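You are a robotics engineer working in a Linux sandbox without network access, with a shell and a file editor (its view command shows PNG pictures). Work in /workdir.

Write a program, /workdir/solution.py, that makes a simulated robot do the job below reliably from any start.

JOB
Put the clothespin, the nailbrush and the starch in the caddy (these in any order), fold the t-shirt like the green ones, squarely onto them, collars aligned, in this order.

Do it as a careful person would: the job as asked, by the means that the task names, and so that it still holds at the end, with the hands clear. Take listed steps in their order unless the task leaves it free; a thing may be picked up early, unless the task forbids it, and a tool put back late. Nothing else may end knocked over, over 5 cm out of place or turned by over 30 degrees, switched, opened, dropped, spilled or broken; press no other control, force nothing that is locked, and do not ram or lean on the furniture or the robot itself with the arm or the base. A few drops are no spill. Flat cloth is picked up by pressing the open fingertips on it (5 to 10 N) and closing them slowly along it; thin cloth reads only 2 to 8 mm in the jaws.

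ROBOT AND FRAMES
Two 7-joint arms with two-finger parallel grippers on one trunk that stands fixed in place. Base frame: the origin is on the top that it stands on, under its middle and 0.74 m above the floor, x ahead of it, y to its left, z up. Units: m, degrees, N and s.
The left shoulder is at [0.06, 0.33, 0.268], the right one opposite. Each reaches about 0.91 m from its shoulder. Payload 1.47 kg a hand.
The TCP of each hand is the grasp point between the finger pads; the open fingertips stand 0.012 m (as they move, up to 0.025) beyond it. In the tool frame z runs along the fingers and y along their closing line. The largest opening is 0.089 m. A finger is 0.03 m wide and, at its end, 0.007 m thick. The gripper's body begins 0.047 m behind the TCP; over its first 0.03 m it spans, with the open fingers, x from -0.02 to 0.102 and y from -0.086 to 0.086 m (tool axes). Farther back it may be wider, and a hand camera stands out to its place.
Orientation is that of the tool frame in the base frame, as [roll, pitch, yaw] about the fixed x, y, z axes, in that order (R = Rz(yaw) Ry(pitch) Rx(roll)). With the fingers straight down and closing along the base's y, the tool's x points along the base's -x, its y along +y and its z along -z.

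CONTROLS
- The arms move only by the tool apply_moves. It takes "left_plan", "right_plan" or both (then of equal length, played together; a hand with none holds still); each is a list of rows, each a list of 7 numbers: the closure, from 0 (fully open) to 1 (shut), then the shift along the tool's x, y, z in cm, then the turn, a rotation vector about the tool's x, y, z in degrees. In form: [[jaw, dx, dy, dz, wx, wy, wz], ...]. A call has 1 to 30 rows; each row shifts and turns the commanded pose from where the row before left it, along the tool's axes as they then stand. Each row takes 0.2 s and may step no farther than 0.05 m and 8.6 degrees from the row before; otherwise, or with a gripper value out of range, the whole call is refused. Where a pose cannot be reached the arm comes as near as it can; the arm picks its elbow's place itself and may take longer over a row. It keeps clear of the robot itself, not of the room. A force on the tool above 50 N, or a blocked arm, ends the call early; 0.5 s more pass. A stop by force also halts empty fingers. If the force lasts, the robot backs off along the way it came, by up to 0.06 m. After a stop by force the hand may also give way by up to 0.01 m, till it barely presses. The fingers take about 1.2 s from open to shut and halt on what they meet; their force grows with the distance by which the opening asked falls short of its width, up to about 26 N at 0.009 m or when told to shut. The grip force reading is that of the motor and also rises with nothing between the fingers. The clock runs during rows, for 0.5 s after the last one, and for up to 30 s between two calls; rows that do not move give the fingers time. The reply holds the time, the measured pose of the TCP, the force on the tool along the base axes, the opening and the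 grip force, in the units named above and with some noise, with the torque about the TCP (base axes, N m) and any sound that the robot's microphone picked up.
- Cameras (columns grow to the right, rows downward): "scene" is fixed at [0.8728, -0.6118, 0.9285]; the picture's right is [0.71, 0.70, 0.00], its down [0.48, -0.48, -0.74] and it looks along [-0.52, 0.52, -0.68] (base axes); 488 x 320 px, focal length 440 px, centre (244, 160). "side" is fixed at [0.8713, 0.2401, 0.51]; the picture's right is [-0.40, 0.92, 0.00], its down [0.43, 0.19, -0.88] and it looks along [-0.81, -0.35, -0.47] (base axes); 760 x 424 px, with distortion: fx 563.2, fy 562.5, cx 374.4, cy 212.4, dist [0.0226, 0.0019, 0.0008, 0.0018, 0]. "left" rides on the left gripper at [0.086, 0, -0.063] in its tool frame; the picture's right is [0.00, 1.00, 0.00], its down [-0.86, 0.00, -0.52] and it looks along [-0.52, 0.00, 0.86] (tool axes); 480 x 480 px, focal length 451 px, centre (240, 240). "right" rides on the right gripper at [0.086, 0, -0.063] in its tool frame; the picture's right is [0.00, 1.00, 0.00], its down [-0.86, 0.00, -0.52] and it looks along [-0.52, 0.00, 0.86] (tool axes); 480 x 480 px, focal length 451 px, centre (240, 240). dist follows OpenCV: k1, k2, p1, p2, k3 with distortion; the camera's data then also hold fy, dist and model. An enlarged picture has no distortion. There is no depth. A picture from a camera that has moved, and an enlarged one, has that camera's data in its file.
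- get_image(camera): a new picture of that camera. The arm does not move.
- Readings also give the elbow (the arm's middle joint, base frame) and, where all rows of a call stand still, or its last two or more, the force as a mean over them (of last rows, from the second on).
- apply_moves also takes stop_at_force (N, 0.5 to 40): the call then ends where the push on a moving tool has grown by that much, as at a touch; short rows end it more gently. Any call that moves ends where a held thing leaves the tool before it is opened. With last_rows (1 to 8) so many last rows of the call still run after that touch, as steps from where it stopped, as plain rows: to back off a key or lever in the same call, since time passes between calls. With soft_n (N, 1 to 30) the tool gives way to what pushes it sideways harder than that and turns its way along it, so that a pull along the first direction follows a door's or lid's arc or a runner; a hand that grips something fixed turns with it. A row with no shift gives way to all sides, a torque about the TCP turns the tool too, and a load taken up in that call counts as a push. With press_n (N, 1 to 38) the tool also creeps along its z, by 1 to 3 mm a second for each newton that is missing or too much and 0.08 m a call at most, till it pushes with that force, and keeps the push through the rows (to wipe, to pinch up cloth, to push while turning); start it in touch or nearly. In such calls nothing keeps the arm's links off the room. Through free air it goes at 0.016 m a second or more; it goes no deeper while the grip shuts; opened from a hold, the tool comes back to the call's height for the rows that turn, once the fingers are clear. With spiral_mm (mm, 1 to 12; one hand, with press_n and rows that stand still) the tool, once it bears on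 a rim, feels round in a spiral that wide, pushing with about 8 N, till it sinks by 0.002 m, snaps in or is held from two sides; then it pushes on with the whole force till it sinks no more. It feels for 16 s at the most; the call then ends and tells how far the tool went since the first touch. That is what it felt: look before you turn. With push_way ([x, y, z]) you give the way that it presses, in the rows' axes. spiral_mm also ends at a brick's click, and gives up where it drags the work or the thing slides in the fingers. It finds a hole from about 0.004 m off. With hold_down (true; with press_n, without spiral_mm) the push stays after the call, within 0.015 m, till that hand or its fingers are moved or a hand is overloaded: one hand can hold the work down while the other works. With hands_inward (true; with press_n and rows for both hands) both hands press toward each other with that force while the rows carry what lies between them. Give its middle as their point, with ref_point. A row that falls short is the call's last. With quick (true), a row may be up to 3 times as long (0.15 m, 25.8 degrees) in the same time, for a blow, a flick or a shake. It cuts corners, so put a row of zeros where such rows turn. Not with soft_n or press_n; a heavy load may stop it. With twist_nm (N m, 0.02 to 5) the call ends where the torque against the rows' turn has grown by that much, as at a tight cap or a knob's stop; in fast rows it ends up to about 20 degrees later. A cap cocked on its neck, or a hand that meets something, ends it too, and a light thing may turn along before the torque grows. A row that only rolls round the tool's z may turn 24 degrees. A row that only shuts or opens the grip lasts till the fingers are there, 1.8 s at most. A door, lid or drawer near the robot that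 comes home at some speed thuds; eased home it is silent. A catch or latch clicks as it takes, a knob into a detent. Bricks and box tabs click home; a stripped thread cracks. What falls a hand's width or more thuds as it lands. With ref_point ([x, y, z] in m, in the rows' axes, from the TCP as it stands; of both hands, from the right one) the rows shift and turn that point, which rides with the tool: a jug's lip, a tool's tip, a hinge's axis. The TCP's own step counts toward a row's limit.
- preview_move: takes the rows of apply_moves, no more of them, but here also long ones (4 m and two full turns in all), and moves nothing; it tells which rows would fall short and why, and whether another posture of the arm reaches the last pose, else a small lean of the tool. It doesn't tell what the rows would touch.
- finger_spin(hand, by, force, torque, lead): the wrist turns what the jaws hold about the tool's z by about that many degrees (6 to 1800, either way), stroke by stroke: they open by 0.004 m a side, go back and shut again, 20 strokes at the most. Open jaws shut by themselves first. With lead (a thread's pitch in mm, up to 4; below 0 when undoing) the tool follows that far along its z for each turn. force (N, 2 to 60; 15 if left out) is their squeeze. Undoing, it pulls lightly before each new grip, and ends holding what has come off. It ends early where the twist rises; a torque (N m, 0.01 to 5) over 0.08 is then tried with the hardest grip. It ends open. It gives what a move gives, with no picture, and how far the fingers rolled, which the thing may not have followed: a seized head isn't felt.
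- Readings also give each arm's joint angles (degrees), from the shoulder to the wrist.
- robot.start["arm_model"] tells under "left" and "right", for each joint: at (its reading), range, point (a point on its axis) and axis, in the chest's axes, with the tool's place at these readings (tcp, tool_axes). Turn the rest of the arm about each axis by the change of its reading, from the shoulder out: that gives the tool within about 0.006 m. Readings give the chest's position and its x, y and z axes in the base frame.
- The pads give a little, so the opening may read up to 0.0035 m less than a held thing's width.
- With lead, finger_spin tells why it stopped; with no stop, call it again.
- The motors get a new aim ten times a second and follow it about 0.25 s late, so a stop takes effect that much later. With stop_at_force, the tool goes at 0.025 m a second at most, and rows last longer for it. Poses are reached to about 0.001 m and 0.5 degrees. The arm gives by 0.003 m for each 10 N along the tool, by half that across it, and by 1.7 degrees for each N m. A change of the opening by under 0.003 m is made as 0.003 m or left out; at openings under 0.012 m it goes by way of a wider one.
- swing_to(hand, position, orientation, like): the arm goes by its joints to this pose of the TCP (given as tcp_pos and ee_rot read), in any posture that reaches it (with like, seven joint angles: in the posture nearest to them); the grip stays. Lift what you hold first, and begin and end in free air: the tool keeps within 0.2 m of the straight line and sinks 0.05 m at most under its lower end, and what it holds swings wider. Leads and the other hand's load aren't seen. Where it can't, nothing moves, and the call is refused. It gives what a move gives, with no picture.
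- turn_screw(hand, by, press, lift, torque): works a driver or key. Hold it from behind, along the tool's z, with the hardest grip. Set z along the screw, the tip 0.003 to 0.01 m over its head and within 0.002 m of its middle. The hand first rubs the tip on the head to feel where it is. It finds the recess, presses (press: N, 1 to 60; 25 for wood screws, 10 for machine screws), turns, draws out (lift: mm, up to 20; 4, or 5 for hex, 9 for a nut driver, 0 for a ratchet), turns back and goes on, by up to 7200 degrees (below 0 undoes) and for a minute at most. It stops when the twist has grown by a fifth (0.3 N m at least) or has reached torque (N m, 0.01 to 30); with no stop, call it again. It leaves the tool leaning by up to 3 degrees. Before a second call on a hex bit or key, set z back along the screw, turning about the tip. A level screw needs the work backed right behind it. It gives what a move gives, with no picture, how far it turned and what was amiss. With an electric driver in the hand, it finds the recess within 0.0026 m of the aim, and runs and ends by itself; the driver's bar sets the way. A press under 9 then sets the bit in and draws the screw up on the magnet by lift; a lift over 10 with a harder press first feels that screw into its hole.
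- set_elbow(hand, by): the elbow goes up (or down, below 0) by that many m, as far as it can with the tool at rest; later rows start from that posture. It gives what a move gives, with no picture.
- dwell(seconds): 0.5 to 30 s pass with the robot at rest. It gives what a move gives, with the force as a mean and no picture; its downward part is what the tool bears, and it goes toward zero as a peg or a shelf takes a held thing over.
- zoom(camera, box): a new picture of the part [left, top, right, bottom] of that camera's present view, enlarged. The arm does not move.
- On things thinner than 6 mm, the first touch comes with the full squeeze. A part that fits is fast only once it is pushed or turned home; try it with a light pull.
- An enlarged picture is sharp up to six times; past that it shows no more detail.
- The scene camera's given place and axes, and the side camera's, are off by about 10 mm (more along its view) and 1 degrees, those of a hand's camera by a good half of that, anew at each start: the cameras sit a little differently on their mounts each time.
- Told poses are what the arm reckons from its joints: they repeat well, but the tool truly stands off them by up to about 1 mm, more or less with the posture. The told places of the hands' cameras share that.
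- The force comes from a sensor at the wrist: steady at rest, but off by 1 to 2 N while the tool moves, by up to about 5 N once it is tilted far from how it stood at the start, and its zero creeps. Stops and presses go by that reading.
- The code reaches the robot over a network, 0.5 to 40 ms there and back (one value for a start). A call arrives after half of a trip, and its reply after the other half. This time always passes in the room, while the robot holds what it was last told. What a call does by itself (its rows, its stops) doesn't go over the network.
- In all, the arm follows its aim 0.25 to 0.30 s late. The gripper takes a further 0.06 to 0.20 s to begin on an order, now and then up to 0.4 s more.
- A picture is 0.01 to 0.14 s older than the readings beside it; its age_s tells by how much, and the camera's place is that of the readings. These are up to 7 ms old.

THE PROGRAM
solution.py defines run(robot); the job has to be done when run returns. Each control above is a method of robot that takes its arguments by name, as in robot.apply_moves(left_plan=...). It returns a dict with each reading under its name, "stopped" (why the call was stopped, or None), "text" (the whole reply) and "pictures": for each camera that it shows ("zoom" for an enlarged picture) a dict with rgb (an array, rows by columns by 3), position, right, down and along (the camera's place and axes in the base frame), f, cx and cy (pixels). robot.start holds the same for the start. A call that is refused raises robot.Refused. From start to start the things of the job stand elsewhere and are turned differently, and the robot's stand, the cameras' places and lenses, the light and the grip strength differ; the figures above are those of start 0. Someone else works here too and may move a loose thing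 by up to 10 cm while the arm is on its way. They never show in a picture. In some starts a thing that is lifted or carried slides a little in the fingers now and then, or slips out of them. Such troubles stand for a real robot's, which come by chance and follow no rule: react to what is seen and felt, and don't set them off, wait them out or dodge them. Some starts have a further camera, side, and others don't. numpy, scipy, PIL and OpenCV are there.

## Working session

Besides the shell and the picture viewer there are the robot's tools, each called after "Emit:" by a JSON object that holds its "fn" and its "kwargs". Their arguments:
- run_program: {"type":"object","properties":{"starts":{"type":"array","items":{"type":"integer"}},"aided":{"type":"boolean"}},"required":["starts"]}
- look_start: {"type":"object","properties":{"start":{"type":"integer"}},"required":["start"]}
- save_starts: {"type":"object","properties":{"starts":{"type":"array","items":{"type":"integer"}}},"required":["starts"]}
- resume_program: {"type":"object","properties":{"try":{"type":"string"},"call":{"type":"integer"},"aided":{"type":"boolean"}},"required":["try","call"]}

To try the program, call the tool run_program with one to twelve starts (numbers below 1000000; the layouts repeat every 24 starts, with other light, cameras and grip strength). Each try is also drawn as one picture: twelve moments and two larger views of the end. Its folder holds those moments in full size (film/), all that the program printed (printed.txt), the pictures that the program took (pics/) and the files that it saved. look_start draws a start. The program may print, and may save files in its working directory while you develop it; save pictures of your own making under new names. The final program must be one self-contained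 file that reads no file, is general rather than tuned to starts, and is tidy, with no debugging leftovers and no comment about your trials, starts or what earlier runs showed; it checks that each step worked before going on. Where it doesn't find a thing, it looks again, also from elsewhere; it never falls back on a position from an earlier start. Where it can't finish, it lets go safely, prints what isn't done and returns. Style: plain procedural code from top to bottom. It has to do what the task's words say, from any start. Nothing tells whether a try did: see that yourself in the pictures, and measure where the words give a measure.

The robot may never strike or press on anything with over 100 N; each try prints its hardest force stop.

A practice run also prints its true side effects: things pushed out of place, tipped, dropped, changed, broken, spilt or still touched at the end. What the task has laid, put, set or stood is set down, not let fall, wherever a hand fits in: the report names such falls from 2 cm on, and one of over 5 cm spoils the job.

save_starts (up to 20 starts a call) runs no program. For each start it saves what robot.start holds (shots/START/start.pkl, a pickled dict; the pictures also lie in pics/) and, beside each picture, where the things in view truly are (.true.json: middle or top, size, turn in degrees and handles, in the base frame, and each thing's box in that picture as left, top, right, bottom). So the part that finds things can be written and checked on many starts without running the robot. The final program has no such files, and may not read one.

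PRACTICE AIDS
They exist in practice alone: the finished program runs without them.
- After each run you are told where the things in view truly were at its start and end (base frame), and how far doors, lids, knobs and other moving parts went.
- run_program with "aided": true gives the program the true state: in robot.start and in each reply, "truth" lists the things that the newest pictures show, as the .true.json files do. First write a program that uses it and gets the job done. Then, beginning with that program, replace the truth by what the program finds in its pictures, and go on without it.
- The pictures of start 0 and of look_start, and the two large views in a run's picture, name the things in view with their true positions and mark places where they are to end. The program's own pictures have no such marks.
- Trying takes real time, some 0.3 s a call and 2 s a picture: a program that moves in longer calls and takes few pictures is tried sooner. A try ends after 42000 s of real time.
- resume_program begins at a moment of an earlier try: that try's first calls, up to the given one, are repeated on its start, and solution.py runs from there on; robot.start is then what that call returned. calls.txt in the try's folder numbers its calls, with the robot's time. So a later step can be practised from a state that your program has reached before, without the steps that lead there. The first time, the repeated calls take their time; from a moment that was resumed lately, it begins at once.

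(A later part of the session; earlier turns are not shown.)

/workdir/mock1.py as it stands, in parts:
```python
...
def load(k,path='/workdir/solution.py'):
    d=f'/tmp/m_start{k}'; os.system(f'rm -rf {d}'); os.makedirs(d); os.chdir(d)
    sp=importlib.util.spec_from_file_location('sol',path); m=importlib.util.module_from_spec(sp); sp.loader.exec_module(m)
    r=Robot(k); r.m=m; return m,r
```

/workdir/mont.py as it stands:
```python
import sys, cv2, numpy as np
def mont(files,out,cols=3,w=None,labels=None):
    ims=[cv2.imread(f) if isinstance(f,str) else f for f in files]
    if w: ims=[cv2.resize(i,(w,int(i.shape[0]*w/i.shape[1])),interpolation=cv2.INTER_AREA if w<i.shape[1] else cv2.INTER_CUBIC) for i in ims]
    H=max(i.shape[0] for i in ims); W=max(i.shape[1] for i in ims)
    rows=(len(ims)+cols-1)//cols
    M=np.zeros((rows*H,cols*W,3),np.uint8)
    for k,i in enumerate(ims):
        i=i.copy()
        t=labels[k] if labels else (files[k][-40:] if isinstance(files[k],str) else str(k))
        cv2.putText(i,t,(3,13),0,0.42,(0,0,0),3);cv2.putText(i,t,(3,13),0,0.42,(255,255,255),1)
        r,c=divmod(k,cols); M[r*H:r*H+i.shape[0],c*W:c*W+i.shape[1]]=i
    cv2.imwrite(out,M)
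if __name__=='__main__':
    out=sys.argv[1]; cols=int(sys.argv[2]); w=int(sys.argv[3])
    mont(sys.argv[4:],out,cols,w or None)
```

```bash
cd /workdir && cat src/f_cloth.py src/dev.py src/x008.py src/q0.py src/q1.py
```

```text
# ---------------------------------------------------------------- handling cloth

JAWS = 0.034  # the opening for a pinch
INSET = 0.014  # a pinch's middle lies this far inside the cloth's edge
PILE_TOP = 0.042


def holding(hand):
    return state["opening"][hand] == 0 and opening_of(hand) > 0.0005


def pinch(poses, force=6):
    """Come down on the cloth from above, press the open fingertips on it and close them."""
    for hand in HANDS:
        if not holding(hand):
            travel({hand: changed(poses[hand], 0.11) if hand in poses else parked(hand)})
    carry(poses)
    plans = {hand + "_plan": [[1 - pose[6] / MAX_OPENING] + [0] * 6] * 2 + [[1] + [0] * 6] for hand, pose in poses.items()}
    state["readings"] = state["robot"].apply_moves(**plans, press_n=force)
    state["opening"].update({hand: 0 for hand in poses})
    report(state["readings"], list(poses), 3)  # DEV
    if not all(map(holding, poses)):
        release(poses)
        raise NotDone("a pinch missed the cloth")


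def release(hands, shift=(0, 0)):
    """Open the fingers a little and draw them back out of the cloth."""
    opened = {hand: changed(pose_now(hand), opening=max(0.026, opening_of(hand) + 0.018)) for hand in hands}
    back = {hand: changed(pose, 0.03, shift=shift - 0.03 * attitude(pose).apply([0, 0, 1])[:2])
            for hand, pose in opened.items()}
    move(opened, back, {hand: changed(pose, 0.08) for hand, pose in back.items()})


def abreast(frame, along, z, span, lean=0):
    """Poses of both shut hands side by side across a frame, their cameras turned inward."""
    apart = np.clip(250 * (0.25 - span), 0, 20)
    return {hand: pose_at(hand, placed(frame, (along, side * span / 2)), z, frame[2] + 180 - 90 * side, 0,
                          (lean, -side * apart) @ axes_of(frame))
            for hand, side in zip(HANDS, (1, -1))}


def tension():
    pull = np.subtract(state["readings"]["right_ft_force"], state["readings"]["left_ft_force"])
    return pull @ unit(tips_now(LEFT) - tips_now(RIGHT)) / 2


def stretch(frame, along, z, span, most):
    """Part the hands until the cloth between them is taut. Gives the span at which it just is."""
    slack = tension()
    while span < most:
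        span = min(span + 0.03, most)
        carry(abreast(frame, along, z, span))
        if tension() > slack + 0.9:
            return span - 0.015
    return span


def overview():
    """The shirt from high above the place where it is worked on."""
    work = state["work"]
    poses = {LEFT: eye_pose(LEFT, placed(work, (0.24, 0.03)), 0.66, work[2] + 90), RIGHT: parked(RIGHT)}
    for hand in sorted(HANDS, key=lambda hand: -tips_now(hand)[0] - 0.1 * (hand == RIGHT)):
        travel({hand: poses[hand]})
    raise_elbows()
    view = look(LEFT)
    t = truth(); log("truth", t and (t["own_corners"], t["neck"], t["lies_open"], t["top_z"]))  # DEV
    return view, shirt_outline(view)


# ---------------------------------------------------------------- spreading the shirt

def lay_by_ends(outline, corner):
    """Hang the shirt by a corner, take its lowest point too, stretch it and lay it down: that bares the hem."""
    work, inward = state["work"], inward_at(outline, corner)[0]
    point, yaw = corner + 0.016 * inward, angle_of(inward)
    pinch({RIGHT: pinch_pose(RIGHT, point, 0.01, yaw + half_turns(RIGHT, [(point, yaw)]), JAWS)})
    top, middle, low = placed(work, [(0.26, 0.13), (0.255, 0.05), (0.245, -0.13)])
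    way, yaw = unit(top - low), work[2] + 270
    carry({RIGHT: changed(pose_now(RIGHT), 0.15)}, {RIGHT: pose_at(RIGHT, top, 0.54, yaw, 0)}, step=0.1)
    carry({RIGHT: pose_at(RIGHT, middle, 0.43, yaw, 0)},
          {RIGHT: pose_at(RIGHT, low, 0.24, yaw, 0, 15 * way), LEFT: eye_pose(LEFT, top, 0.5, work[2] + 90)})
    tail = shirt_outline(look(LEFT))
    if tail is None or (tail @ way).max() < low @ way + 0.03:
        raise NotDone("no end of the shirt trails on the table")
    tail = tail[np.argsort(-np.linalg.norm(tail - (low - 0.1 * way), axis=1) * ((tail - low) @ way > 0))]
    point = tail[0] + 0.016 * unit(tail[np.linalg.norm(tail - tail[0], axis=1) < 0.03].mean(0) - tail[0])
    t = truth(); log("tail", tail[0].round(3), t and t["own_corners"])  # DEV
    short = max(0, 0.17 - distance(point, low))
    carry({RIGHT: pose_at(RIGHT, low - short * way, 0.24 - short, yaw, 0, 25 * way)})
    pinch({LEFT: pinch_pose(LEFT, point, 0.008, angle_of(point - low + 0.1 * way), JAWS)})
    carry({LEFT: changed(pose_now(LEFT), 0.12, shift=0.04 * way)}, abreast(work, 0.39, 0.38, 0.31), step=0.08)
    span = stretch(work, 0.39, 0.38, 0.31, 0.5)
    log("span", span)  # DEV
    carry(*(abreast(work, along, z, min(span, most)) for along, z, most in
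            ((0.33, 0.29, 0.5), (0.19, 0.17, 0.37), (0.08, 0.07, 0.32), (0.035, 0.016, 0.28))))
    release(HANDS)


def lay_by_hem(start, end):
    """Hang the shirt by the hem's corners and draw it onto the table toward the robot, the collar trailing."""
    work, along = state["work"], unit(end - start)
    ends = [start + 0.018 * along + 0.012 * left_of(along), end - 0.018 * along + 0.012 * left_of(along)]
    right, left = sorted(ends, key=lambda point: in_frame(work, point)[1])
    span = distance(left, right)
    taken = np.append((left + right) / 2, (angle_of(left - right) + 90 - work[2]) % 360 - 180 + work[2])
    apart = np.clip(250 * (0.25 - span), 0, 20)
    pinch({LEFT: pinch_pose(LEFT, left, 0.006, taken[2] + 90, JAWS, -apart),
           RIGHT: pinch_pose(RIGHT, right, 0.006, taken[2] + 270, JAWS, -apart)})
    path = V["lay"]
    hung = np.append(placed(work, (path[0][0], 0)), work[2])
    carry(*(abreast(taken + (hung - taken) * share, 0, z, span)
            for share, z in ((0, 0.08), (0.25, 0.24), (0.6, 0.4), (1, path[0][1]))), step=0.07)
    if span < 0.262:
        span = stretch(hung, 0, path[0][1], span, 0.278)
    watch([*hung[:2], 0.25], 0.35, "held")  # DEV
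    carry(*(abreast(work, along, z, span, lean) for along, z, lean in path[1:]), step=V["speed"])
    release(HANDS, -0.012 * direction(work[2]))


def flat_frame(outline):
    """The shirt's frame if its body and collar lie spread out at the working place, else None."""
    frame, gap = fit_frame(outline, FLAT, state["work"])
    body = covered_share(outline, frame, (0.035, 0.35), (-0.135, 0.135))
    collar = covered_share(outline, frame, (0.35, 0.39), (-0.07, 0.07))
    log("flat", frame.round(3), "work", state["work"].round(3), "gap", round(gap, 4), "body", body, "collar", collar)  # DEV
    near = distance(frame, state["work"]) < 0.06 and abs(frame[2] - state["work"][2]) < 15
    return frame if near and body > 0.92 and collar > 0.7 else None


# ---------------------------------------------------------------- folding

def fold_over(crease, way, end_height, turns=(0, 0)):
    """Carry the pinched points on arcs across the crease, which runs through a point at right angles to the way."""
    taken = {hand: (tips_now(hand)[:2], pose_now(hand)[3]) for hand in HANDS}
    legs = []
    for share in np.linspace(0, 1, 8)[1:]:
        legs.append({})
        for (hand, (point, yaw)), turn in zip(taken.items(), turns):
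            radius = (crease - point) @ way
            z = 0.008 + (end_height - 0.008) * share + V["arc"] * radius * np.sin(np.pi * share)
            legs[-1][hand] = pose_at(hand, point + radius * (1 - np.cos(np.pi * share)) * way, z,
                                     yaw + turn * share, 0, -V["lean"] * share * way)
    carry(*legs)
    release(HANDS)


def fold_side(outline, frame, side):
    """Fold a side of the face-down shirt in, with its sleeve."""
    far, near = HANDS[::side]
    outward = side * direction(frame[2] + 90)
    sleeve = outline[in_frame(frame, outline)[:, 0] > 0.22]
    points = {near: last_inside(outline, placed(frame, (0.05, 0)), outward) - INSET * outward,
              far: sleeve[np.argmax(sleeve @ outward)] - 0.017 * outward}
    log("side", side, {h: in_frame(frame, p).round(3).tolist() for h, p in points.items()})  # DEV
    pinch({hand: pinch_pose(hand, point, 0.006, frame[2] + 180, JAWS) for hand, point in points.items()})
    fold_over(frame[:2] + V["crease"] * outward, -outward, 0.016)


def fold_across(outline, frame):
    """Fold the hem's end of the strip over toward the collar."""
    poses = {}
    for hand, side in zip(HANDS, (1, -1)):
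        outward = direction(frame[2] + 135 * side)
        corner = outline[np.argmax(outline @ outward)]
        poses[hand] = pinch_pose(hand, corner - 0.017 * outward, 0.008, frame[2] + 180 + 45 * side, JAWS)
        log("corner", in_frame(frame, corner).round(3))  # DEV
    pinch(poses)
    fold_over(placed(frame, (0.19, 0)), direction(frame[2]), 0.022, (40, -40))


def refit(outline, frame, sides):
    shape = evenly(FLAT, 0.005)
    shape[:, 1] = shape[:, 1].clip(-0.094 if -1 in sides else -1, 0.094)
    frame, gap = fit_frame(outline, shape, frame)
    local = in_frame(frame, evenly(outline, 0.002))  # DEV
    bins = [local[np.abs(local[:, 0] - s) < 0.02, 1] for s in np.arange(0.03, 0.4, 0.04)]  # DEV
    log("refit", frame.round(3), round(gap, 4), "s", local[:, 0].min().round(3), local[:, 0].max().round(3), [(int(b.min() * 1000), int(b.max() * 1000)) for b in bins if len(b)])  # DEV
    return frame


# ---------------------------------------------------------------- onto the pile

# The way of the fingertips as they lay the hanging shirt down: how far from the pile's spine toward its
# collar, how high over its top, and how far they lean.
LAYING = [(0.225, 0.235, 0), (0.2, 0.19, 3), (0.145, 0.15, 12), (0.075, 0.085, 22), (0.028, 0.036, 28), (0.008, 0.016, 30)]


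def put_on_pile(outline, frame):
    """Lift the folded shirt by its spine and lay it on the pile like a page, so that its front comes up."""
    pile, ahead = state["pile"]["frame"], direction(frame[2])
    middle = box_along(outline, ahead)[0]
    point = last_inside(outline, middle, -ahead) + V["inset"] * ahead
    turn = (pile[2] - frame[2]) % 360 - 180
    above = placed(pile, (LAYING[0][0], 0))
    yaw = frame[2] + 90
    yaw += half_turns(LEFT, [(point, yaw), (above, yaw + turn), (pile[:2], yaw + turn)])
    pinch({LEFT: pinch_pose(LEFT, point, 0.014, yaw, V["jaws"])}, force=8)
    look(LEFT)  # DEV
    height, lifted = PILE_TOP + LAYING[0][1], point + 0.12 * ahead
    carry({LEFT: pose_at(LEFT, point + 0.025 * ahead, 0.08, yaw, 0)}, {LEFT: pose_at(LEFT, lifted, height, yaw, 0)},
          *({LEFT: pose_at(LEFT, round_shoulder(LEFT, lifted, above, share), height, yaw + turn * share, 0)}
            for share in (0.25, 0.5, 0.75, 1)))
    watch([*above, 0.15], 0.22, "over")  # DEV
    carry(*({LEFT: pose_at(LEFT, placed(pile, (along, 0)), PILE_TOP + z, yaw + turn, 0, lean * direction(pile[2]))}
            for along, z, lean in LAYING), step=0.035)
    release([LEFT])


import os, pickle, time, traceback
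def log(*a):
    with open('log.txt','a') as f: print(*a,file=f)
def startno(): return int(os.getcwd().split('start')[-1].split('_')[0])
def truth(name='yellow t-shirt'):
    return state.setdefault('truth',{}).get(name)
def keep_truth(r):
    for t in r.get('truth') or []: state.setdefault('truth',{})[t['name']]=t
def report(r,hs,n):
    t=time.time(); dt=t-state.get('clock',t); state['clock']=t
    log(f"  [{state.get('tag','')}] rows {n} t {r['time_s']} real {dt:.0f}",*[f"{h[0]} {tips_now(h).round(3).tolist()} {pose_now(h)[3:6].round().astype(int).tolist()} F{r[h+'_ft_force']} o{r[h+'_opening']} g{r[h+'_gripper_force']} e{r[h+'_elbow'][0]:.2f}" for h in hs],r['stopped'] or '',*[l[:260] for l in r['text'].split('\n') if 'short' in l or 'sound' in l.lower()])
def save(r,name):
    state['n']=state.get('n',0)+1
    pickle.dump(dict(r,state={k:v for k,v in state['readings'].items() if k not in('pictures','truth','arm_model')},mount=state['mount']),open(f"{state['n']:02d}_{state.get('tag','')}_{name}.pkl",'wb'))
def look(hand):
    r=state['robot'].get_image(camera=hand); keep_truth(r); save(r,hand)
    view=dict(r['pictures'][hand],hand=hand); view['masks']=colour_masks(hand,view['rgb']); return view
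def watch(c,half,name=''):
    for cam in ('scene','side'):
        p=state['robot'].start['pictures'].get(cam)
        if p is None: continue
        d=np.array(c)-p['position']; z=d@p['along']; u=d@p['right']/z*p['f']+p['cx']; v=d@p['down']/z*p['f']+p['cy']; k=half/z*p['f']
        H,W=p['rgb'].shape[:2]; box=[int(max(0,u-k)),int(max(0,v-k)),int(min(W,u+k)),int(min(H,v+k))]
        if box[2]-box[0]>20 and box[3]-box[1]>20:
            try: r=state['robot'].zoom(camera=cam,box=box); keep_truth(r); save(r,name+cam)
            except state['robot'].Refused as e: log('refused',e)
def tag(t): state['tag']=t
V = {}
def two_hand(outline, frame):
    pile, ahead = state["pile"]["frame"], direction(frame[2]); m, length, width = box_along(outline, ahead)
    half = min(width, 0.2) / 2 - 0.02
    pts = {h: last_inside(outline, m + s * half * left_of(ahead), -ahead) + V["inset"] * ahead for h, s in zip(HANDS, (1, -1))}
    def poses(f, z, lean=0):
        return {h: pose_at(h, placed(f, (0, s * half)), z, f[2] + 270, 0, np.array([-lean, t]) @ axes_of(f)) for h, s, t in zip(HANDS, (1, -1), (-8, 12))}
    for off in np.arange(0, 0.4, 0.02):
        try:
            legs = [poses(np.append(placed(pile, (along, off)), pile[2] % 360 - 180), (PILE_TOP if off < 0.17 else 0) + z, lean * 0.7) for along, z, lean in LAYING]
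        except NotDone: continue
        if max(np.linalg.norm(l[RIGHT][4:6]) for l in legs) < V["most"] and min(distance(l[RIGHT], SHOULDER[LEFT]) for l in legs) > 0.25: break
    else: return None
    log("offset", off)
    pinch({h: pinch_pose(h, pts[h], 0.014, frame[2] + 270, V["jaws"], t) for h, t in zip(HANDS, (8, -12))}, 8)
    f0 = np.append(sum(pts.values()) / 2, frame[2]); f1 = np.append(placed(f0, (0.1, 0)), frame[2]); f2 = np.append(placed(pile, (LAYING[0][0], off)), pile[2] % 360 - 180)
    H = PILE_TOP + LAYING[0][1]
    carry(poses(f0 + (f1 - f0) * 0.25, 0.08), poses(f1, H), *[poses(f1 + (f2 - f1) * k / 4, H) for k in (1, 2, 3, 4)])
    watch([*f2[:2], 0.15], 0.22, "over")
    carry(*legs, step=0.035); release(HANDS)
    now = pose_now(RIGHT); move({RIGHT: changed(now, 0.05, shift=(0.05, -0.2))}, {RIGHT: parked(RIGHT)}, step=0.12)
    return off
def result():
    pile = state["pile"]["frame"]; o = shirt_outline(look_down(LEFT, state["pile"]["middle"], 0.5), PILE_TOP + 0.01)
    l = in_frame(pile, o); f, gap = fit_frame(o, FOLDED, pile)
    log("result", l.min(0).round(3), l.max(0).round(3), "fill", round(area_of(o) / np.prod(np.ptp(l, axis=0)), 3), "fit", in_frame(pile, f[:2]).round(3), round(f[2] - pile[2], 1), round(gap, 4), truth())
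    watch([*state["pile"]["middle"], 0.04], 0.17)
    return o
def drag(o):
    pile = state["pile"]["frame"]; m, length, width = box_along(o, direction(pile[2])); way = direction(pile[2] - 90)
    p = last_inside(o, m, way) - V["inset"] * way; shift = placed(pile, (0.112, -0.094)) - V["inset"] * way - p + 0.008 * way
    on = abs(in_frame(pile, p)[1]) < 0.094; yaw = pile[2]; yaw += half_turns(LEFT, [(p, yaw), (p + shift, yaw)])
    pinch({LEFT: pinch_pose(LEFT, p, (PILE_TOP if on else 0) + 0.02, yaw, V["jaws"])}, 6)
    carry({LEFT: pose_at(LEFT, p + (0.2 * shift if on else 0), PILE_TOP + (0.025 if on else 0.06), yaw, 0)}, {LEFT: pose_at(LEFT, p + shift * 0.85, PILE_TOP + 0.025, yaw, 0)}, {LEFT: pose_at(LEFT, p + shift, PILE_TOP + 0.012, yaw, 0)}, step=0.025)
    release([LEFT])
LAYS = {"A": [(0.54, 0.46, 0), (0.49, 0.37, 0), (0.33, 0.22, 0), (0.15, 0.08, 5), (0.06, 0.03, 10), (0.02, 0.014, 10)],
        "B": [(0.5, 0.47, 0), (0.41, 0.41, 0), (0.25, 0.26, 0), (0.12, 0.11, 5), (0.05, 0.035, 10), (0.02, 0.014, 10)]}
def recover():
    work = state["work"]; hands = [h for h in HANDS if holding(h)]
    if len(hands) == 2: move(abreast(work, 0.3, 0.3, 0.25), abreast(work, 0.15, 0.05, 0.25))
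    elif hands:
        h = hands[0]; yaw = pose_now(h)[3]; other = HANDS[h == LEFT]
        move({other: changed(pose_now(other), 0.05)}, {other: parked(other)}, step=0.1)
        move({h: pose_at(h, placed(work, (0.25, 0.05)), 0.45, yaw, 0)}, {h: pose_at(h, placed(work, (0.2, 0)), 0.06, yaw, 0)})
    if hands: release(hands)
def run(robot):
    state.update(robot=robot, readings=robot.start, opening={h: MAX_OPENING for h in HANDS}, mount={h: np.zeros(6) for h in HANDS}, greys={h: np.zeros((0, 3)) for h in HANDS}); keep_truth(robot.start)
    k = startno() // 24 % 12; t0 = time.time()
    V.update(lay=LAYS["AB"[k % 2]], speed=0.045, arc=(0.8, 0.65)[k // 2 % 2], lean=25, crease=(0.104, 0.098)[k // 4 % 2], hands=(1, 2, 1)[k % 3], most=(60, 40)[k // 6])
    V.update([dict(inset=0.014, jaws=0.04), dict(inset=0.02, jaws=0.06)][k // 3 % 2])
    log(k, V)
    try:
        tag("survey"); survey()
        tag("items"); log("failed", fill_caddy(), look_at_caddy())
        tag("room"); state["work"], shift = plan_room(); home = state["caddy"]["middle"]; log("room", state["work"].round(3), shift.round(3), home.round(3), truth("caddy"))
        slide_caddy(home + shift)
        if QUICK:
            tag("heap"); view, outline = overview(); log(free_corners(view, outline)[0]); look_at_pile([state["pile"]["middle"]]); travel({LEFT: parked(LEFT)}); slide_caddy(home); log(look_at_caddy()); return
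        hems = 0
        for i in range(6):
            tag(f"o{i}"); view, outline = overview()
            frame = flat_frame(outline) if i else None
            if frame is not None: break
            if time.time() - t0 > 4500: return
            hem = find_hem(view, outline) if i and hems < 2 else None
            try:
                if hem is None: hems = 0; tag(f"ends{i}"); lay_by_ends(outline, free_corners(view, outline)[0])
                else: hems += 1; tag(f"hem{i}"); lay_by_hem(*hem)
            except NotDone as e: log("NOTDONE", e); recover()
            V["lay"] = LAYS["AB"[(k + hems) % 2]]
        log("print", shows_print(view))
        for sides in ((1,), (1, -1)):
            tag(f"side{len(sides)}")
            for _ in range(2):
                try: fold_side(outline, frame, sides[-1]); break
                except NotDone as e: log("NOTDONE", e); release(HANDS); view, outline = overview()
            view, outline = overview(); frame = refit(outline, frame, sides)
        tag("cross")
        for _ in range(2):
            try: fold_across(outline, frame); break
            except NotDone as e: log("NOTDONE", e); release(HANDS); view, outline = overview()
        view, outline = overview(); outline = shirt_outline(view, 0.01); l = in_frame(frame, outline); log("bundle", l.min(0).round(3), l.max(0).round(3)); watch([*outline.mean(0), 0.02], 0.17)
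        tag("move"); off = two_hand(outline, frame) if V["hands"] == 2 else None
        if off is None: put_on_pile(outline, frame)
        tag("end"); o = result()
        if off: tag("drag"); drag(o); result()
        tag("back"); travel({LEFT: parked(LEFT)}); slide_caddy(home)
    except Exception:
        log(traceback.format_exc())
QUICK = False
QUICK = True
```

```bash
cd /workdir && ls runs | tail -15 && ls runs/009_start399 && grep -n -A40 "cross\]" runs/009_start399/log.txt | cut -c1-330 | tail -50; cat show.py crop.py off.py
```

```text
008_start3
008_start8
008_start9
009_start308
009_start314
009_start348
009_start360
009_start399
009_start425
009_start441
009_start478
009_start491
009_start508
009_start549
009_start575
01_survey_left.pkl
02_survey_right.pkl
03_survey_left.pkl
04_survey_right.pkl
05_survey_left.pkl
06_survey_right.pkl
07_survey_left.pkl
08_survey_right.pkl
09_survey_left.pkl
10_survey_right.pkl
11_survey_left.pkl
12_items_right.pkl
13_items_right.pkl
14_items_right.pkl
15_items_right.pkl
16_items_right.pkl
17_items_right.pkl
18_items_right.pkl
19_items_right.pkl
20_items_right.pkl
21_items_right.pkl
22_items_right.pkl
23_items_right.pkl
24_items_right.pkl
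25_room_right.pkl
26_o0_left.pkl
27_ends0_left.pkl
28_o1_left.pkl
29_ends1_left.pkl
30_o2_left.pkl
31_hem2_heldscene.pkl
32_hem2_heldside.pkl
33_o3_left.pkl
34_side1_left.pkl
35_side2_left.pkl
36_cross_left.pkl
37_cross_scene.pkl
38_cross_side.pkl
39_move_overscene.pkl
40_move_overside.pkl
41_end_left.pkl
42_end_scene.pkl
43_end_side.pkl
44_drag_left.pkl
45_drag_scene.pkl
46_drag_side.pkl
47_back_right.pkl
calls.txt
film
film.png
log.txt
pics
printed.txt
solution.py
162:  [cross] rows 10 t 238.0 real 23 l [0.117, 0.068, 0.118] [229, 0, 0] F[-0.7, 0.1, 0.0] o0.0335 g0.1 e0.09 
163:  [cross] rows 8 t 240.9 real 8 r [0.132, -0.075, 0.121] [140, 0, 0] F[0.0, -0.1, 0.1] o0.0335 g0.1 e0.09 
164:  [cross] rows 3 t 242.8 real 36 l [0.116, 0.068, 0.008] [230, 0, 0] F[0.0, 0.5, -0.1] o0.034 g0.1 e0.09 r [0.132, -0.076, 0.007] [140, 0, 0] F[0.0, 0.0, 0.3] o0.0335 g0.4 e0.10 
165:  [cross] rows 3 t 245.3 real 138 l [0.117, 0.066, 0.004] [230, 0, 0] F[1.0, -0.5, 4.8] o0.0035 g24.3 e0.09 r [0.133, -0.073, 0.004] [139, 0, 0] F[1.3, 1.6, 6.2] o0.0035 g23.5 e0.10 
166:  [cross] rows 14 t 248.7 real 219 l [0.502, 0.097, 0.02] [270, -25, -2] F[-0.3, -1.1, 1.6] o0.0032 g23.5 e0.22 r [0.507, -0.045, 0.021] [100, -25, -2] F[0.3, 1.5, 2.2] o0.0035 g23.9 e0.23 
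167:  [cross] rows 4 t 251.2 real 96 l [0.513, 0.099, 0.128] [270, -25, -2] F[-0.5, 0.7, 0.3] o0.0265 g0.1 e0.21 r [0.519, -0.045, 0.129] [99, -25, -3] F[0.0, 0.0, 0.3] o0.0257 g0.0 e0.23 
168:  [cross] rows 9 t 254.2 real 8 r [0.4, -0.45, 0.219] [240, 0, 0] F[-0.2, 0.1, 0.0] o0.0888 g0.0 e-0.02 
169:  [cross] rows 11 t 257.0 real 9 l [0.386, 0.061, 0.541] [90, 0, -31] F[-0.3, 0.8, 0.1] o0.0888 g0.0 e0.09 
170-joints left [-95.9, 22.4, 137.7, 84.9, 7.9, 90.8, -47.0] [0.0872, 0.4091, 0.554]
171-raised left [-107.1, 19.0, 143.6, 84.7, 13.5, 91.7, -50.7] [0.073, 0.3919, 0.5592] 257.9 time_s: 257.9 left_tcp_pos: [0.3862, 0.0731, 0.5621] left_ee_rot: [179.7, -31.0, -89.5] left_ft_force: [-0.2, 1.0, -0.2] left_wrist_torque: [-0.14, -0
172-joints right [-124.2, 50.3, 122.6, 132.8, -40.9, 82.5, -42.6] [-0.02, -0.526, 0.4769]
173-raised right [-167.2, 25.1, 151.8, 135.7, -12.6, 67.3, -68.0] [-0.0151, -0.3718, 0.553] 259.4 time_s: 259.4 left_tcp_pos: [0.3864, 0.0733, 0.5621] left_ee_rot: [179.7, -31.0, -89.5] left_ft_force: [-0.1, 1.1, -0.1] left_wrist_torque: [-0.13, -0
174-truth ([[0.547, -0.004, 0.02], [0.536, 0.073, 0.014], [0.444, -0.013, 0.017], [0.446, 0.068, 0.014]], [0.537, 0.042, 0.002], 0.25, 0.046)
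175-bundle [ 0.221 -0.1  ] [0.423 0.091]
176-offset 0.1
177-  [move] rows 11 t 263.0 real 24 l [0.37, 0.096, 0.127] [274, 1, -8] F[-0.3, 0.8, 0.0] o0.0597 g0.0 e0.07 
178-  [move] rows 6 t 264.9 real 5 r [0.37, -0.055, 0.129] [275, -1, 12] F[-0.2, 0.1, 0.3] o0.0597 g0.1 e0.08 
179-  [move] rows 3 t 266.9 real 36 l [0.37, 0.096, 0.016] [274, 1, -8] F[-0.3, 0.6, 0.2] o0.0597 g0.1 e0.11 r [0.37, -0.056, 0.017] [274, -1, 12] F[0.0, 0.1, 0.8] o0.0597 g0.2 e0.12 
180-  [move] rows 3 t 269.9 real 118 l [0.373, 0.092, 0.008] [275, 1, -8] F[1.9, 0.3, 8.4] o0.0111 g23.9 e0.11 r [0.372, -0.052, 0.009] [274, 0, 13] F[0.3, -0.5, 8.0] o0.0092 g18.7 e0.12 
181-  [move] rows 19 t 274.2 real 144 l [0.311, 0.488, 0.276] [276, 1, -7] F[0.0, -0.5, -0.4] o0.0105 g22.1 e-0.10 r [0.325, 0.339, 0.27] [277, 2, 20] F[-0.4, 1.2, 0.3] o0.0081 g16.2 e0.11 
182-  [move] rows 12 t 277.3 real 191 l [0.525, 0.514, 0.058] [278, -20, -11] F[-1.2, -2.8, 3.3] o0.0105 g21.3 e0.20 r [0.542, 0.366, 0.056] [277, 6, 51] F[-1.0, 3.0, 0.4] o0.0081 g16.2 e0.21 
183-  [move] rows 4 t 280.3 real 152 l [0.535, 0.521, 0.167] [278, -20, -11] F[-0.5, 0.6, 0.3] o0.0284 g0.0 e0.21 r [0.54, 0.341, 0.167] [277, 7, 51] F[-0.7, -0.2, 0.7] o0.0259 g0.0 e0.18 
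184-  [move] rows 8 t 283.2 real 18 r [0.401, -0.449, 0.222] [240, 0, 0] F[-0.1, 0.2, 0.2] o0.0888 g0.1 e-0.02 
185-  [end] rows 3 t 284.4 real 3 l [0.421, 0.499, 0.38] [268, 1, 31] F[-0.2, 0.1, -0.4] o0.0888 g0.1 e0.02 
186-result [-0.058  0.   ] [0.162 0.175] fill 0.69 fit [-0.027  0.073] 8.6 0.0162 {'name': 'yellow t-shirt', 'centre': [0.508, 0.444, 0.036], 'corners': [[0.389, 0.512, 0.06], [0.43, 0.356, 0.017], [0.613, 0.389, 0.02], [0.568, 0.543, 0.033]], 'top_z': 0.081, 'own_corners': [[0.442, 0.372, 0.002], [0.412, 0.465, 0.045], [0.486, 
187-  [drag] rows 6 t 286.2 real 10 l [0.479, 0.511, 0.172] [187, -1, 0] F[-0.6, -0.2, 0.0] o0.0597 g0.1 e0.07 
188-  [drag] rows 1 t 286.9 real 2 r [0.401, -0.45, 0.22] [240, 0, 0] F[-0.2, 0.3, -0.1] o0.0888 g0.1 e-0.02 
189-  [drag] rows 3 t 288.8 real 52 l [0.481, 0.512, 0.063] [187, 0, 0] F[-0.3, 0.4, 0.1] o0.0597 g0.0 e0.07 
190-  [drag] rows 3 t 291.9 real 197 l [0.482, 0.512, 0.051] [187, 0, 0] F[-0.6, -0.4, 5.5] o0.0035 g23.9 e0.07 
191-  [drag] rows 7 t 293.8 real 106 l [0.407, 0.607, 0.052] [187, 0, 0] F[0.0, 0.0, -0.2] o0.0035 g23.9 e-0.02 
192-  [drag] rows 4 t 296.3 real 62 l [0.408, 0.608, 0.161] [187, 0, 0] F[0.0, 0.1, -0.1] o0.0257 g0.1 e-0.02 
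193-  [drag] rows 3 t 297.5 real 4 l [0.394, 0.531, 0.38] [168, 30, -6] F[0.2, 0.9, -0.5] o0.088 g0.1 e-0.09 
194-result [-0.037 -0.093] [0.214 0.145] fill 0.617 fit [-0.024 -0.01 ] 4.9 0.0202 {'name': 'yellow t-shirt', 'centre': [0.476, 0.515, 0.048], 'corners': [[0.32, 0.594, 0.043], [0.465, 0.376, 0.009], [0.567, 0.454, 0.048], [0.498, 0.618, 0.037]], 'top_z': 0.095, 'own_corners': [[0.456, 0.382, 0.013], [0.403, 0.486, 0.045], [0.45
195-  [back] rows 4 t 299.0 real 8 l [0.4, 0.449, 0.221] [120, 0, 0] F[-0.1, 0.7, -0.2] o0.0888 g0.0 e0.01 
196-  [back] rows 6 t 301.5 real 7 r [0.359, -0.242, 0.132] [133, 0, 0] F[0.1, 0.0, 0.1] o0.0297 g0.0 e0.01 
197-  [back] rows 2 t 303.2 real 5 r [0.359, -0.242, 0.053] [133, 0, 0] F[0.1, 0.1, 0.2] o0.0297 g0.0 e0.05 
198-  [back] rows 1 t 304.7 real 4 r [0.358, -0.242, 0.033] [133, 0, 0] F[0.0, 0.2, 0.3] o0.0297 g0.0 e0.07 
199-  [back] rows 1 t 305.9 real 5 r [0.358, -0.241, 0.034] [133, 0, 0] F[0.1, 0.2, 0.2] o0.0027 g21.6 e0.07 
200-  [back] rows 12 t 309.6 real 21 r [0.402, -0.076, 0.034] [133, 0, 0] F[0.2, 0.3, 0.1] o0.0027 g21.5 e0.12 
201-  [back] rows 4 t 312.1 real 8 r [0.402, -0.075, 0.134] [133, 0, 0] F[0.2, 0.0, 0.3] o0.024 g0.1 e0.10 
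202-  [back] rows 9 t 314.4 real 5 r [0.348, -0.154, 0.46] [270, 0, 31] F[-0.4, 0.1, 0.5] o0.0888 g0.0 e0.10 
203-inside {'nailbrush': 0.94, 'clothespin': 0.86, 'starch': 0.89}
204-slid [ 0.348 -0.125] [ 0.349 -0.126] {'name': 'caddy', 'centre': [0.305, -0.293, 0.021], 'size': [0.135, 0.15, 0.042], 'yaw': -47.0, 'tilt': 0, 'foot_top_z': [0.0, 0.042]}
#!/usr/bin/env python3
# usage: show.py out cols width pattern...   (patterns relative to runs/)
import sys,glob,pickle,cv2,numpy as np
from mont import mont
def img(f):
    r=pickle.load(open(f,'rb')); return np.ascontiguousarray(list(r['pictures'].values())[0]['rgb'][...,::-1])
def square(i,w):
    s=w/max(i.shape[:2]); return cv2.resize(i,None,fx=s,fy=s,interpolation=cv2.INTER_AREA if s<1 else cv2.INTER_CUBIC)
if __name__=='__main__':
    fs=[f for p in sys.argv[4:] for f in sorted(glob.glob('runs/'+p+'.pkl'))]
    mont([square(img(f),int(sys.argv[3])) for f in fs],'view/'+sys.argv[1]+'.png',int(sys.argv[2]),None,[f.split('start')[1][:-4] for f in fs]); print(len(fs))
#!/usr/bin/env python3
# crop.py cols scale(px/m) glob... : top-down rectified crops round the shirt (x down? no: x up)
import sys
from off import *
from mont import mont
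ns=prog('a_head.py','b_move.py','c_see.py','e_shapes.py'); globals().update(ns)
ims=[];N=[]; S=float(sys.argv[2]); hx,hy=map(float,sys.argv[3].split(','))
for f in [f for p in sys.argv[4:] for f in sorted(glob.glob('runs/'+p+'.pkl'))]:
    for g in sorted(glob.glob(f.rsplit('/',1)[0]+'/0[1-4]_*'+f.split('_')[-1])): viewof(ns,g)
    v=viewof(ns,f); o=shirt_outline(v)
    if o is None: continue
    m=(o.min(0)+o.max(0))/2; X,Y=np.arange(hx,-hx,-1/S),np.arange(hy,-hy,-1/S)
    G=m+np.dstack(np.meshgrid(X,Y,indexing='ij')).reshape(-1,2); c,ax=camera(v); r=(np.c_[G,np.full(len(G),.006)]-c)@ax; px=np.float32(r[:,:2]/r[:,2:]*v['f']+239.5).reshape(len(X),len(Y),2)
    im=cv2.remap(v['rgb'],px,None,cv2.INTER_CUBIC)[...,::-1].copy(); ims.append(im); N.append(f.split('start')[1][:-4].replace('_left',''))
mont(ims,'view/a.png',int(sys.argv[1]),None,N); print(len(ims))
# offline access to the program's functions
import pickle,glob,sys,numpy as np,cv2
def prog(*parts):
    ns={}; exec(''.join(open('/workdir/src/'+p).read() for p in parts),ns); ns['log']=lambda *a:None; return ns
def viewof(ns,f):
    r=pickle.load(open(f,'rb')); k,p=list(r['pictures'].items())[0]; h=k if k in('left','right') else 'left' if f.endswith('left.pkl') else 'right'
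    ns['state']['mount']=r.get('mount') or {x:np.zeros(6) for x in('left','right')}
    d=f.rsplit('/',1)[0]
    if ns.get('dir')!=d: ns['dir']=d; ns['state']['greys']={x:np.zeros((0,3)) for x in('left','right')}
    v=dict(p,hand=h); v['masks']=ns['colour_masks'](h,v['rgb']); v['truth']={t['name']:t for t in r.get('truth') or []}; return v
```

```bash
cd /workdir && cat mock1.py m8.py kin.py; cat runs/009_start399/calls.txt | tail -50 | cut -c1-200
```

```text
# kinematic mock with a drawn scene and a capsule model
import pickle,sys,os,numpy as np,cv2,importlib.util,traceback
from scipy.spatial.transform import Rotation as Rot
SH={'left':np.array([0.06,0.33,0.268]),'right':np.array([0.06,-0.33,0.268])}
def caps(h,p,R):
    z=R.apply([0,0,1]); fl=p-0.247*z; f=fl-SH[h]; u=f-(f@z)*z; w=fl-0.076*u/np.linalg.norm(u); d=w-SH[h]; D=np.linalg.norm(d)
    e=np.arcsin(d[2]/D)+np.arccos(np.clip((D*D-0.0346)/(0.595*D),-1,1)); r=d[:2]/np.linalg.norm(d[:2]); el=SH[h]+0.298*np.r_[r*np.cos(e),np.sin(e)]
    cam=p+R.apply([0.08,0,-0.075]); y=R.apply([0,0.03,0])
    return D,el,[('base',SH[h]*[1,1,0],SH[h],0.06),('upper',SH[h],el,0.055),('fore',el,w,0.047),('wrist',w,fl,0.047),('hand',fl-0.03*z,p-0.15*z,0.045),('grip',p-0.08*z+y,p-0.08*z-y,0.035),('cam',cam,cam-0.02*z,0.025),('finger',p-0.04*z,p+0.015*z,0.015)]
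def seg(a,b,c,d):
    t=np.linspace(0,1,12)[:,None]; return np.linalg.norm((a+(b-a)*t)[:,None]-(c+(d-c)*t)[None],axis=2).min()
def gap(A,B):
    return min((seg(a[1],a[2],b[1],b[2])-a[3]-b[3],a[0],b[0]) for a in A for b in B)
MASTC=[('mast',np.array([-0.03,0,0]),np.array([-0.03,0,0.09]),0.065),('pole',np.array([-0.04,0,0.09]),np.array([-0.06,0,0.8]),0.02)]
COL=dict(yellow=(205,170,45),pile=(55,125,65),caddy=(190,60,45),starch=(55,85,170),nailbrush=(170,130,85),clothespin=(225,135,160),sun=(240,90,45))
def rectp(c,yaw,a,b):
    u=np.array([np.cos(np.radians(yaw)),np.sin(np.radians(yaw))]); v=np.array([-u[1],u[0]])
    return np.array([c[:2]+i*a/2*u+j*b/2*v for i,j in((1,1),(1,-1),(-1,-1),(-1,1))])
class Robot:
    class Refused(Exception): pass
    def __init__(s,n):
        s.start=pickle.load(open(f'/workdir/shots/{n%24 if n%24<20 else 0}/start.pkl','rb')); s.L=pickle.load(open('/workdir/layouts.pkl','rb'))[n%24]
        s.r={k:v for k,v in s.start.items() if k not in('pictures','arm_model')}; s.t=0; s.T=[]; s.note=''; s.hook=lambda r:None
        g=lambda k,d:s.L.get(k,d); c=g('caddy',dict(centre=[.285,-.185],yaw=90)); p=g('folded green t-shirt',dict(centre=[.39,.6],yaw=75))
        s.scene={'caddy':(rectp(np.array(c['centre']),c['yaw'],.135,.15),.042),'pile':(rectp(np.array(p['centre']),p['yaw'],.189,.225),.036)}
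        for k in('starch','nailbrush','clothespin'): t=s.L[k]; s.scene[k]=(rectp(np.array(t['centre']),t['yaw'],*t['size'][:2]),t['size'][2]/2)
        s.scene['yellow']=(np.array(s.L['yellow t-shirt']['centre'][:2])+np.array([[.05,-.105],[.09,0],[.06,.08],[-.02,.1],[-.09,.08],[-.04,-.07]]),.01)
        s.edge=0.5; s.warned=set()
    def warn(s,*a):
        k=(s.m.state.get('tag'),)+a[:-1]
        if k not in s.warned: s.warned.add(k); print('  WARN',*k,a[-1])
    def apply_moves(s,**kw):
        hs=[h for h in SH if h+'_plan' in kw]; n=len(kw[hs[0]+'_plan']); assert 1<=n<=30 and all(len(kw[h+'_plan'])==n for h in hs); f=3 if kw.get('quick') else 1
        P={h:(np.array(s.r[h+'_tcp_pos']),Rot.from_euler('xyz',s.r[h+'_ee_rot'],degrees=True)) for h in SH}; worst=(1,)
        for i in range(n):
            for h in hs:
                r=kw[h+'_plan'][i]; p,R=P[h]; q=s.r[h+'_joint angles']=list(s.r[h+'_joint angles'])
                assert 0<=r[0]<=1 and np.linalg.norm(r[1:4])<=5*f and np.linalg.norm(r[4:])<=8.6*f,r
                def azyaw(p,R):
                    z=R.apply([0,0,1]); l=Rot.align_vectors([z],[[0,0,-1]])[0]; x=(l.inv()*R).apply([-1,0,0]); w=p-0.247*z*0
                    return np.degrees(np.arctan2(x[1],x[0])-np.arctan2(w[1]-SH[h][1],w[0]-0.06))
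                a=azyaw(p,R); p=p+R.apply(r[1:4])/100; R=R*Rot.from_rotvec(r[4:],degrees=True); P[h]=p,R
                q[6]+=((azyaw(p,R)-a+180)%360-180)*(1 if h=='left' else -1)
                if abs(q[6])>168: s.warn('J7',h,(round(q[6]),p.round(2)))
                s.r[h+'_opening']=max(0.089*(1-r[0]),0.02 if s.m.state.get('tag')=='items' else 0.004)
            C={h:caps(h,*P[h]) for h in SH}
            for h in hs:
                if C[h][0]>0.632 or C[h][0]<0.115: s.warn('D',h,(round(C[h][0],3),P[h][0].round(2)))
                if C[h][1][0]<(-0.15 if h=='left' else -0.135): s.warn('elbow',h,(C[h][1].round(2),P[h][0].round(2)))
                g=min(gap(C[h][2][3:],MASTC),gap(C[h][2][4:],C[h][2][:1]))
                if g[0]<0.015: s.warn('near',h,g[1],g[2],(round(g[0],3),P[h][0].round(2)))
            worst=min(worst,gap(C['left'][2],C['right'][2])+(P['left'][0].round(2).tolist(),P['right'][0].round(2).tolist()))
        if worst[0]<0.03: s.warn('arms',worst[1],worst[2],(round(worst[0],3),worst[3:]))
        for h in hs: s.r[h+'_tcp_pos']=P[h][0].tolist(); s.r[h+'_ee_rot']=P[h][1].as_euler('xyz',degrees=True).tolist()
        d=P['left'][0]-P['right'][0]; F=max(0,np.linalg.norm(d)-0.34)*60*d/np.linalg.norm(d); s.r['left_ft_force']=(-F).round(1).tolist(); s.r['right_ft_force']=F.round(1).tolist()
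        s.t+=0.5+0.2*n; s.r['time_s']=round(s.t,1); s.r['stopped']=None; s.r['text']=''
        return dict(s.r,pictures={})
    def get_image(s,camera):
        s.hook(s); h=camera; R=Rot.from_euler('xyz',s.r[h+'_ee_rot'],degrees=True); c=s.r[h+'_tcp_pos']+R.apply([0.086,0,-0.063]); k=np.radians(31)
        A=R.apply([[0,1,0],[-np.cos(k),0,-np.sin(k)],[-np.sin(k),0,np.cos(k)]]); im=np.zeros((480,480,3),'u1'); im[:]=(160,85,75)
        v,u=np.mgrid[:480,:480]; d=np.dstack([(u-239.5)/451,(v-239.5)/451,0*u+1])@A; xy=c[:2]+d[...,:2]*c[2]/np.maximum(-d[...,2:],1e-3)
        im[(xy[...,0]<s.edge)&(xy[...,0]>s.edge-.7)&(xy[...,1]>-.6)&(xy[...,1]<.8)]=(122,144,160)
        for k,(poly,z) in s.scene.items():
            d=(np.c_[poly,np.full(len(poly),z)]-c)@A.T
            if d[:,2].min()>0.01: cv2.fillPoly(im,[np.int32((d[:,:2]/d[:,2:]*451+239.5)*16)],COL[k.rstrip('0123456789')],cv2.LINE_AA,4)
        return dict(pictures={h:dict(rgb=im,position=c,right=A[0],down=A[1],along=A[2],f=451.,cx=240.,cy=240.)},truth=s.T)
    def zoom(s,camera,box): return dict(pictures={},truth=s.T)
    def preview_move(s,**kw): return dict(text='fine')
    def dwell(s,seconds): s.t+=seconds; return dict(s.r,pictures={},truth=s.T)
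def load(k,path='/workdir/solution.py'):
    d=f'/tmp/m_start{k}'; os.system(f'rm -rf {d}'); os.makedirs(d); os.chdir(d)
    sp=importlib.util.spec_from_file_location('sol',path); m=importlib.util.module_from_spec(sp); sp.loader.exec_module(m)
    r=Robot(k); r.m=m; return m,r
import sys; sys.path.insert(0,'/workdir')
from mock1 import *
PL=pickle.load(open('/workdir/places.pkl','rb'))
def hook(s):
    m=s.m; tag=m.state['tag']; W=m.state.get('work')
    def put(P): s.scene['yellow']=(np.array(P),0.005)
    s.T=[dict(name='yellow t-shirt',centre=[0,0,0],own_corners=[],neck=[0,0,0],lies_open=0,top_z=0)]
    if tag=='items':
        c=s.scene['caddy'][0].mean(0)
        if s.r['right_opening']<0.021: pass
    if tag in('room','back') and 'work' in m.state and s.__dict__.get('slid')!=tag:
        s.slid=tag; s.scene['caddy']=(s.scene['caddy'][0]+s.shift*(1 if tag=='room' else -1),.042)
        for k in('starch','nailbrush','clothespin'): s.scene.pop(k,None)
    if tag=='ends0': put(m.placed(W,[(0.2,-0.1),(0.29,-0.1),(0.3,0.0),(0.26,0.07),(0.22,0.02)]))
    if tag=='o1': put(m.placed(W,[(0.03,-0.14),(0.03,0.14),(0.2,0.17),(0.335,0.155),(0.325,-0.155),(0.2,-0.17)]))
    if tag in('o2',): put(m.placed(W+[0.005,0,2],m.FLAT))
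    if tag=='side1': put(m.placed(W+[0.005,0,2],np.minimum(m.FLAT,(1,.094))))
    if tag=='side2': put(m.placed(W+[0.005,0,2],np.clip(m.FLAT,(-1,-.094),(1,.094))))
    if tag=='cross': put(m.placed(W+[0.005,0,2],np.clip(m.FLAT,(0.2,-.094),(1,.094))))
    if tag in('end','drag'): put(m.placed(m.state['pile']['frame'],m.FOLDED+(0,m.V.get('off',0)))); s.scene['yellow']=(s.scene['yellow'][0],0.05)
def set_elbow(s,hand,by): return dict(s.r,pictures={})
Robot.set_elbow=set_elbow
for k in map(int,sys.argv[1:]):
    m,r=load(k); r.n=k; r.hook=hook; m.calibrate=lambda v:0; P=PL[k%24]
    m.table_outline=lambda v:np.array(P['table'],float); r.edge=P['table'][:,0].max()
    r.scene['pile']=(m.placed(P['pf'],m.FOLDED),.036)
    m.find_hem=lambda v,o:tuple(m.placed(m.state['work'],[(0.325,-0.155),(0.335,0.155)]))
    pr=m.plan_room
    def room():
        f,r.shift=pr(); return f,r.shift
    m.plan_room=room
    th=m.two_hand
    def two(o,f):
        off=th(o,f); m.V['off']=off or 0; return off
    m.two_hand=two
    print(k,flush=True); m.run(r); sys.stdout.flush(); os.system("grep -A22 Traceback log.txt | tail -8; grep -E 'NOTDONE|offset' log.txt")
import numpy as np,pickle
from scipy.spatial.transform import Rotation as Rot
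M=pickle.load(open('/workdir/shots/0/start.pkl','rb'))['arm_model']
CH=np.array([0,0,0.268])
def rod(a,t):
    K=np.array([[0,-a[2],a[1]],[a[2],0,-a[0]],[-a[1],a[0],0]]); return np.eye(3)+np.sin(t)*K+(1-np.cos(t))*K@K
def fk(h,q):
    m=M[h]; R=np.eye(3); t=np.zeros(3); P=[];A=[]
    for i in range(7):
        p=R@m['point'][i]+t; a=R@m['axis'][i]; a/=np.linalg.norm(a); P.append(p+CH);A.append(a)
        Q=rod(a,np.radians(q[i]-m['at'][i])); R=Q@R; t=Q@(t-p)+p
    return R@m['tcp']+t+CH, R@np.array(m['tool_axes']).T, np.array(P),np.array(A)
if __name__=='__main__':
    for h in M:
        p,R,P,A=fk(h,np.zeros(7)); print(h,p.round(3),R.round(2),P.round(3),A.round(2),sep='\n')
154 232.0 s apply_moves
155 233.7 s set_elbow
156 235.2 s set_elbow
157 235.2 s get_image
158 238.0 s apply_moves
159 240.9 s apply_moves
160 242.8 s apply_moves
161 245.3 s apply_moves
162 248.7 s apply_moves
163 251.2 s apply_moves
164 254.2 s apply_moves
165 257.0 s apply_moves
166 257.9 s set_elbow
167 259.4 s set_elbow
168 259.4 s get_image
169 259.4 s zoom
170 259.4 s zoom
171 263.0 s apply_moves
172 264.9 s apply_moves
173 266.9 s apply_moves
174 269.9 s apply_moves
175 274.2 s apply_moves
176 274.2 s zoom
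177 274.2 s zoom
178 277.3 s apply_moves
179 280.3 s apply_moves
180 283.2 s apply_moves
181 284.4 s apply_moves
182 284.4 s get_image
183 284.4 s zoom
184 284.4 s zoom
185 286.2 s apply_moves
186 286.9 s apply_moves
187 288.8 s apply_moves
188 291.9 s apply_moves
189 293.8 s apply_moves
190 296.3 s apply_moves
191 297.5 s apply_moves
192 297.5 s get_image
193 297.5 s zoom
194 297.5 s zoom
195 299.0 s apply_moves
196 301.5 s apply_moves
197 303.2 s apply_moves
198 304.7 s apply_moves
199 305.9 s apply_moves
200 309.6 s apply_moves
201 312.1 s apply_moves
202 314.4 s apply_moves
203 314.4 s get_image
```

```bash
cd /workdir && ./show.py a 4 420 '009_start399/3[6-9]*' '009_start399/4[0-3]*'; sed -n 186p runs/009_start399/log.txt; grep -n "^pile" runs/009_start399/log.txt; cat runs/009_start399/printed.txt | head; python3 -c "
import pickle
r=pickle.load(open('runs/009_start399/41_end_left.pkl','rb'))
for t in r['truth']: print(t)
r=pickle.load(open('runs/009_start399/11_survey_left.pkl','rb'))
for t in r['truth']: print(t)
"
```

```text
8
result [-0.058  0.   ] [0.162 0.175] fill 0.69 fit [-0.027  0.073] 8.6 0.0162 {'name': 'yellow t-shirt', 'centre': [0.508, 0.444, 0.036], 'corners': [[0.389, 0.512, 0.06], [0.43, 0.356, 0.017], [0.613, 0.389, 0.02], [0.568, 0.543, 0.033]], 'top_z': 0.081, 'own_corners': [[0.442, 0.372, 0.002], [0.412, 0.465, 0.045], [0.486, 0.404, 0.018], [0.48, 0.475, 0.051]], 'lies_open': 0.24, 'neck': [0.394, 0.436, 0.045]}
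9:pile [  0.53    0.54  187.006] [0.422 0.526] 0.002 {'name': 'folded green t-shirt', 'centre': [0.418, 0.529, 0.01], 'size': [0.189, 0.229, 0.021], 'yaw': 93.0, 'tilt': 0, 'foot_top_z': [-0.002, 0.022]}
{'name': 'clothespin', 'centre': [0.267, -0.287, 0.012], 'size': [0.085, 0.022, 0.016], 'yaw': -137.0, 'tilt': 0, 'foot_top_z': [0.004, 0.02]}
{'name': 'line caddy', 'top': [0.305, -0.293, 0.004], 'size': [0.129, 0.144], 'yaw': -47.0}
{'name': 'nailbrush', 'centre': [0.3, -0.33, 0.016], 'size': [0.078, 0.03, 0.024], 'yaw': 42.0, 'tilt': 0, 'foot_top_z': [0.004, 0.028]}
{'name': 'starch', 'centre': [0.339, -0.261, 0.017], 'size': [0.066, 0.036, 0.026], 'yaw': -47.0, 'tilt': 0, 'foot_top_z': [0.004, 0.03]}
{'name': 'yellow t-shirt', 'centre': [0.508, 0.444, 0.036], 'corners': [[0.389, 0.512, 0.06], [0.43, 0.356, 0.017], [0.613, 0.389, 0.02], [0.568, 0.543, 0.033]], 'top_z': 0.081, 'own_corners': [[0.442, 0.372, 0.002], [0.412, 0.465, 0.045], [0.486, 0.404, 0.018], [0.48, 0.475, 0.051]], 'lies_open': 0.24, 'neck': [0.394, 0.436, 0.045]}
{'name': 'caddy', 'centre': [0.305, -0.293, 0.021], 'size': [0.135, 0.15, 0.042], 'yaw': -47.0, 'tilt': 0, 'foot_top_z': [0.0, 0.042]}
{'name': 'folded green t-shirt', 'centre': [0.42, 0.524, 0.031], 'size': [0.189, 0.229, 0.021], 'yaw': 96.0, 'tilt': 0, 'foot_top_z': [0.021, 0.042]}
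{'name': 'folded green t-shirt', 'centre': [0.418, 0.529, 0.01], 'size': [0.189, 0.229, 0.021], 'yaw': 93.0, 'tilt': 0, 'foot_top_z': [-0.002, 0.022]}
{'name': 'clothespin', 'centre': [0.442, -0.28, 0.008], 'size': [0.085, 0.022, 0.016], 'yaw': -170.0, 'tilt': 0, 'foot_top_z': [0.0, 0.016]}
{'name': 'line caddy', 'top': [0.348, -0.127, 0.004], 'size': [0.129, 0.144], 'yaw': -47.0}
{'name': 'nailbrush', 'centre': [0.528, -0.104, 0.012], 'size': [0.078, 0.03, 0.024], 'yaw': 101.0, 'tilt': 0, 'foot_top_z': [0.0, 0.024]}
{'name': 'starch', 'centre': [0.54, -0.282, 0.013], 'size': [0.066, 0.036, 0.026], 'yaw': -92.0, 'tilt': 0, 'foot_top_z': [0.0, 0.026]}
{'name': 'yellow t-shirt', 'centre': [0.301, 0.176, 0.024], 'corners': [[0.202, 0.24, 0.002], [0.301, 0.054, 0.027], [0.397, 0.09, 0.012], [0.317, 0.282, 0.011]], 'top_z': 0.068, 'own_corners': [[0.31, 0.147, 0.001], [0.321, 0.17, 0.001], [0.275, 0.224, 0.001], [0.383, 0.165, 0.007]], 'lies_open': 0.23, 'neck': [0.241, 0.173, 0.01]}
{'name': 'caddy', 'centre': [0.348, -0.127, 0.021], 'size': [0.135, 0.15, 0.042], 'yaw': -47.0, 'tilt': 0, 'foot_top_z': [0.0, 0.042]}
{'name': 'folded green t-shirt', 'centre': [0.42, 0.524, 0.031], 'size': [0.189, 0.229, 0.021], 'yaw': 96.0, 'tilt': 0, 'foot_top_z': [0.021, 0.042]}
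{'name': 'folded green t-shirt', 'centre': [0.418, 0.529, 0.01], 'size': [0.189, 0.229, 0.021], 'yaw': 93.0, 'tilt': 0, 'foot_top_z': [-0.002, 0.022]}
```

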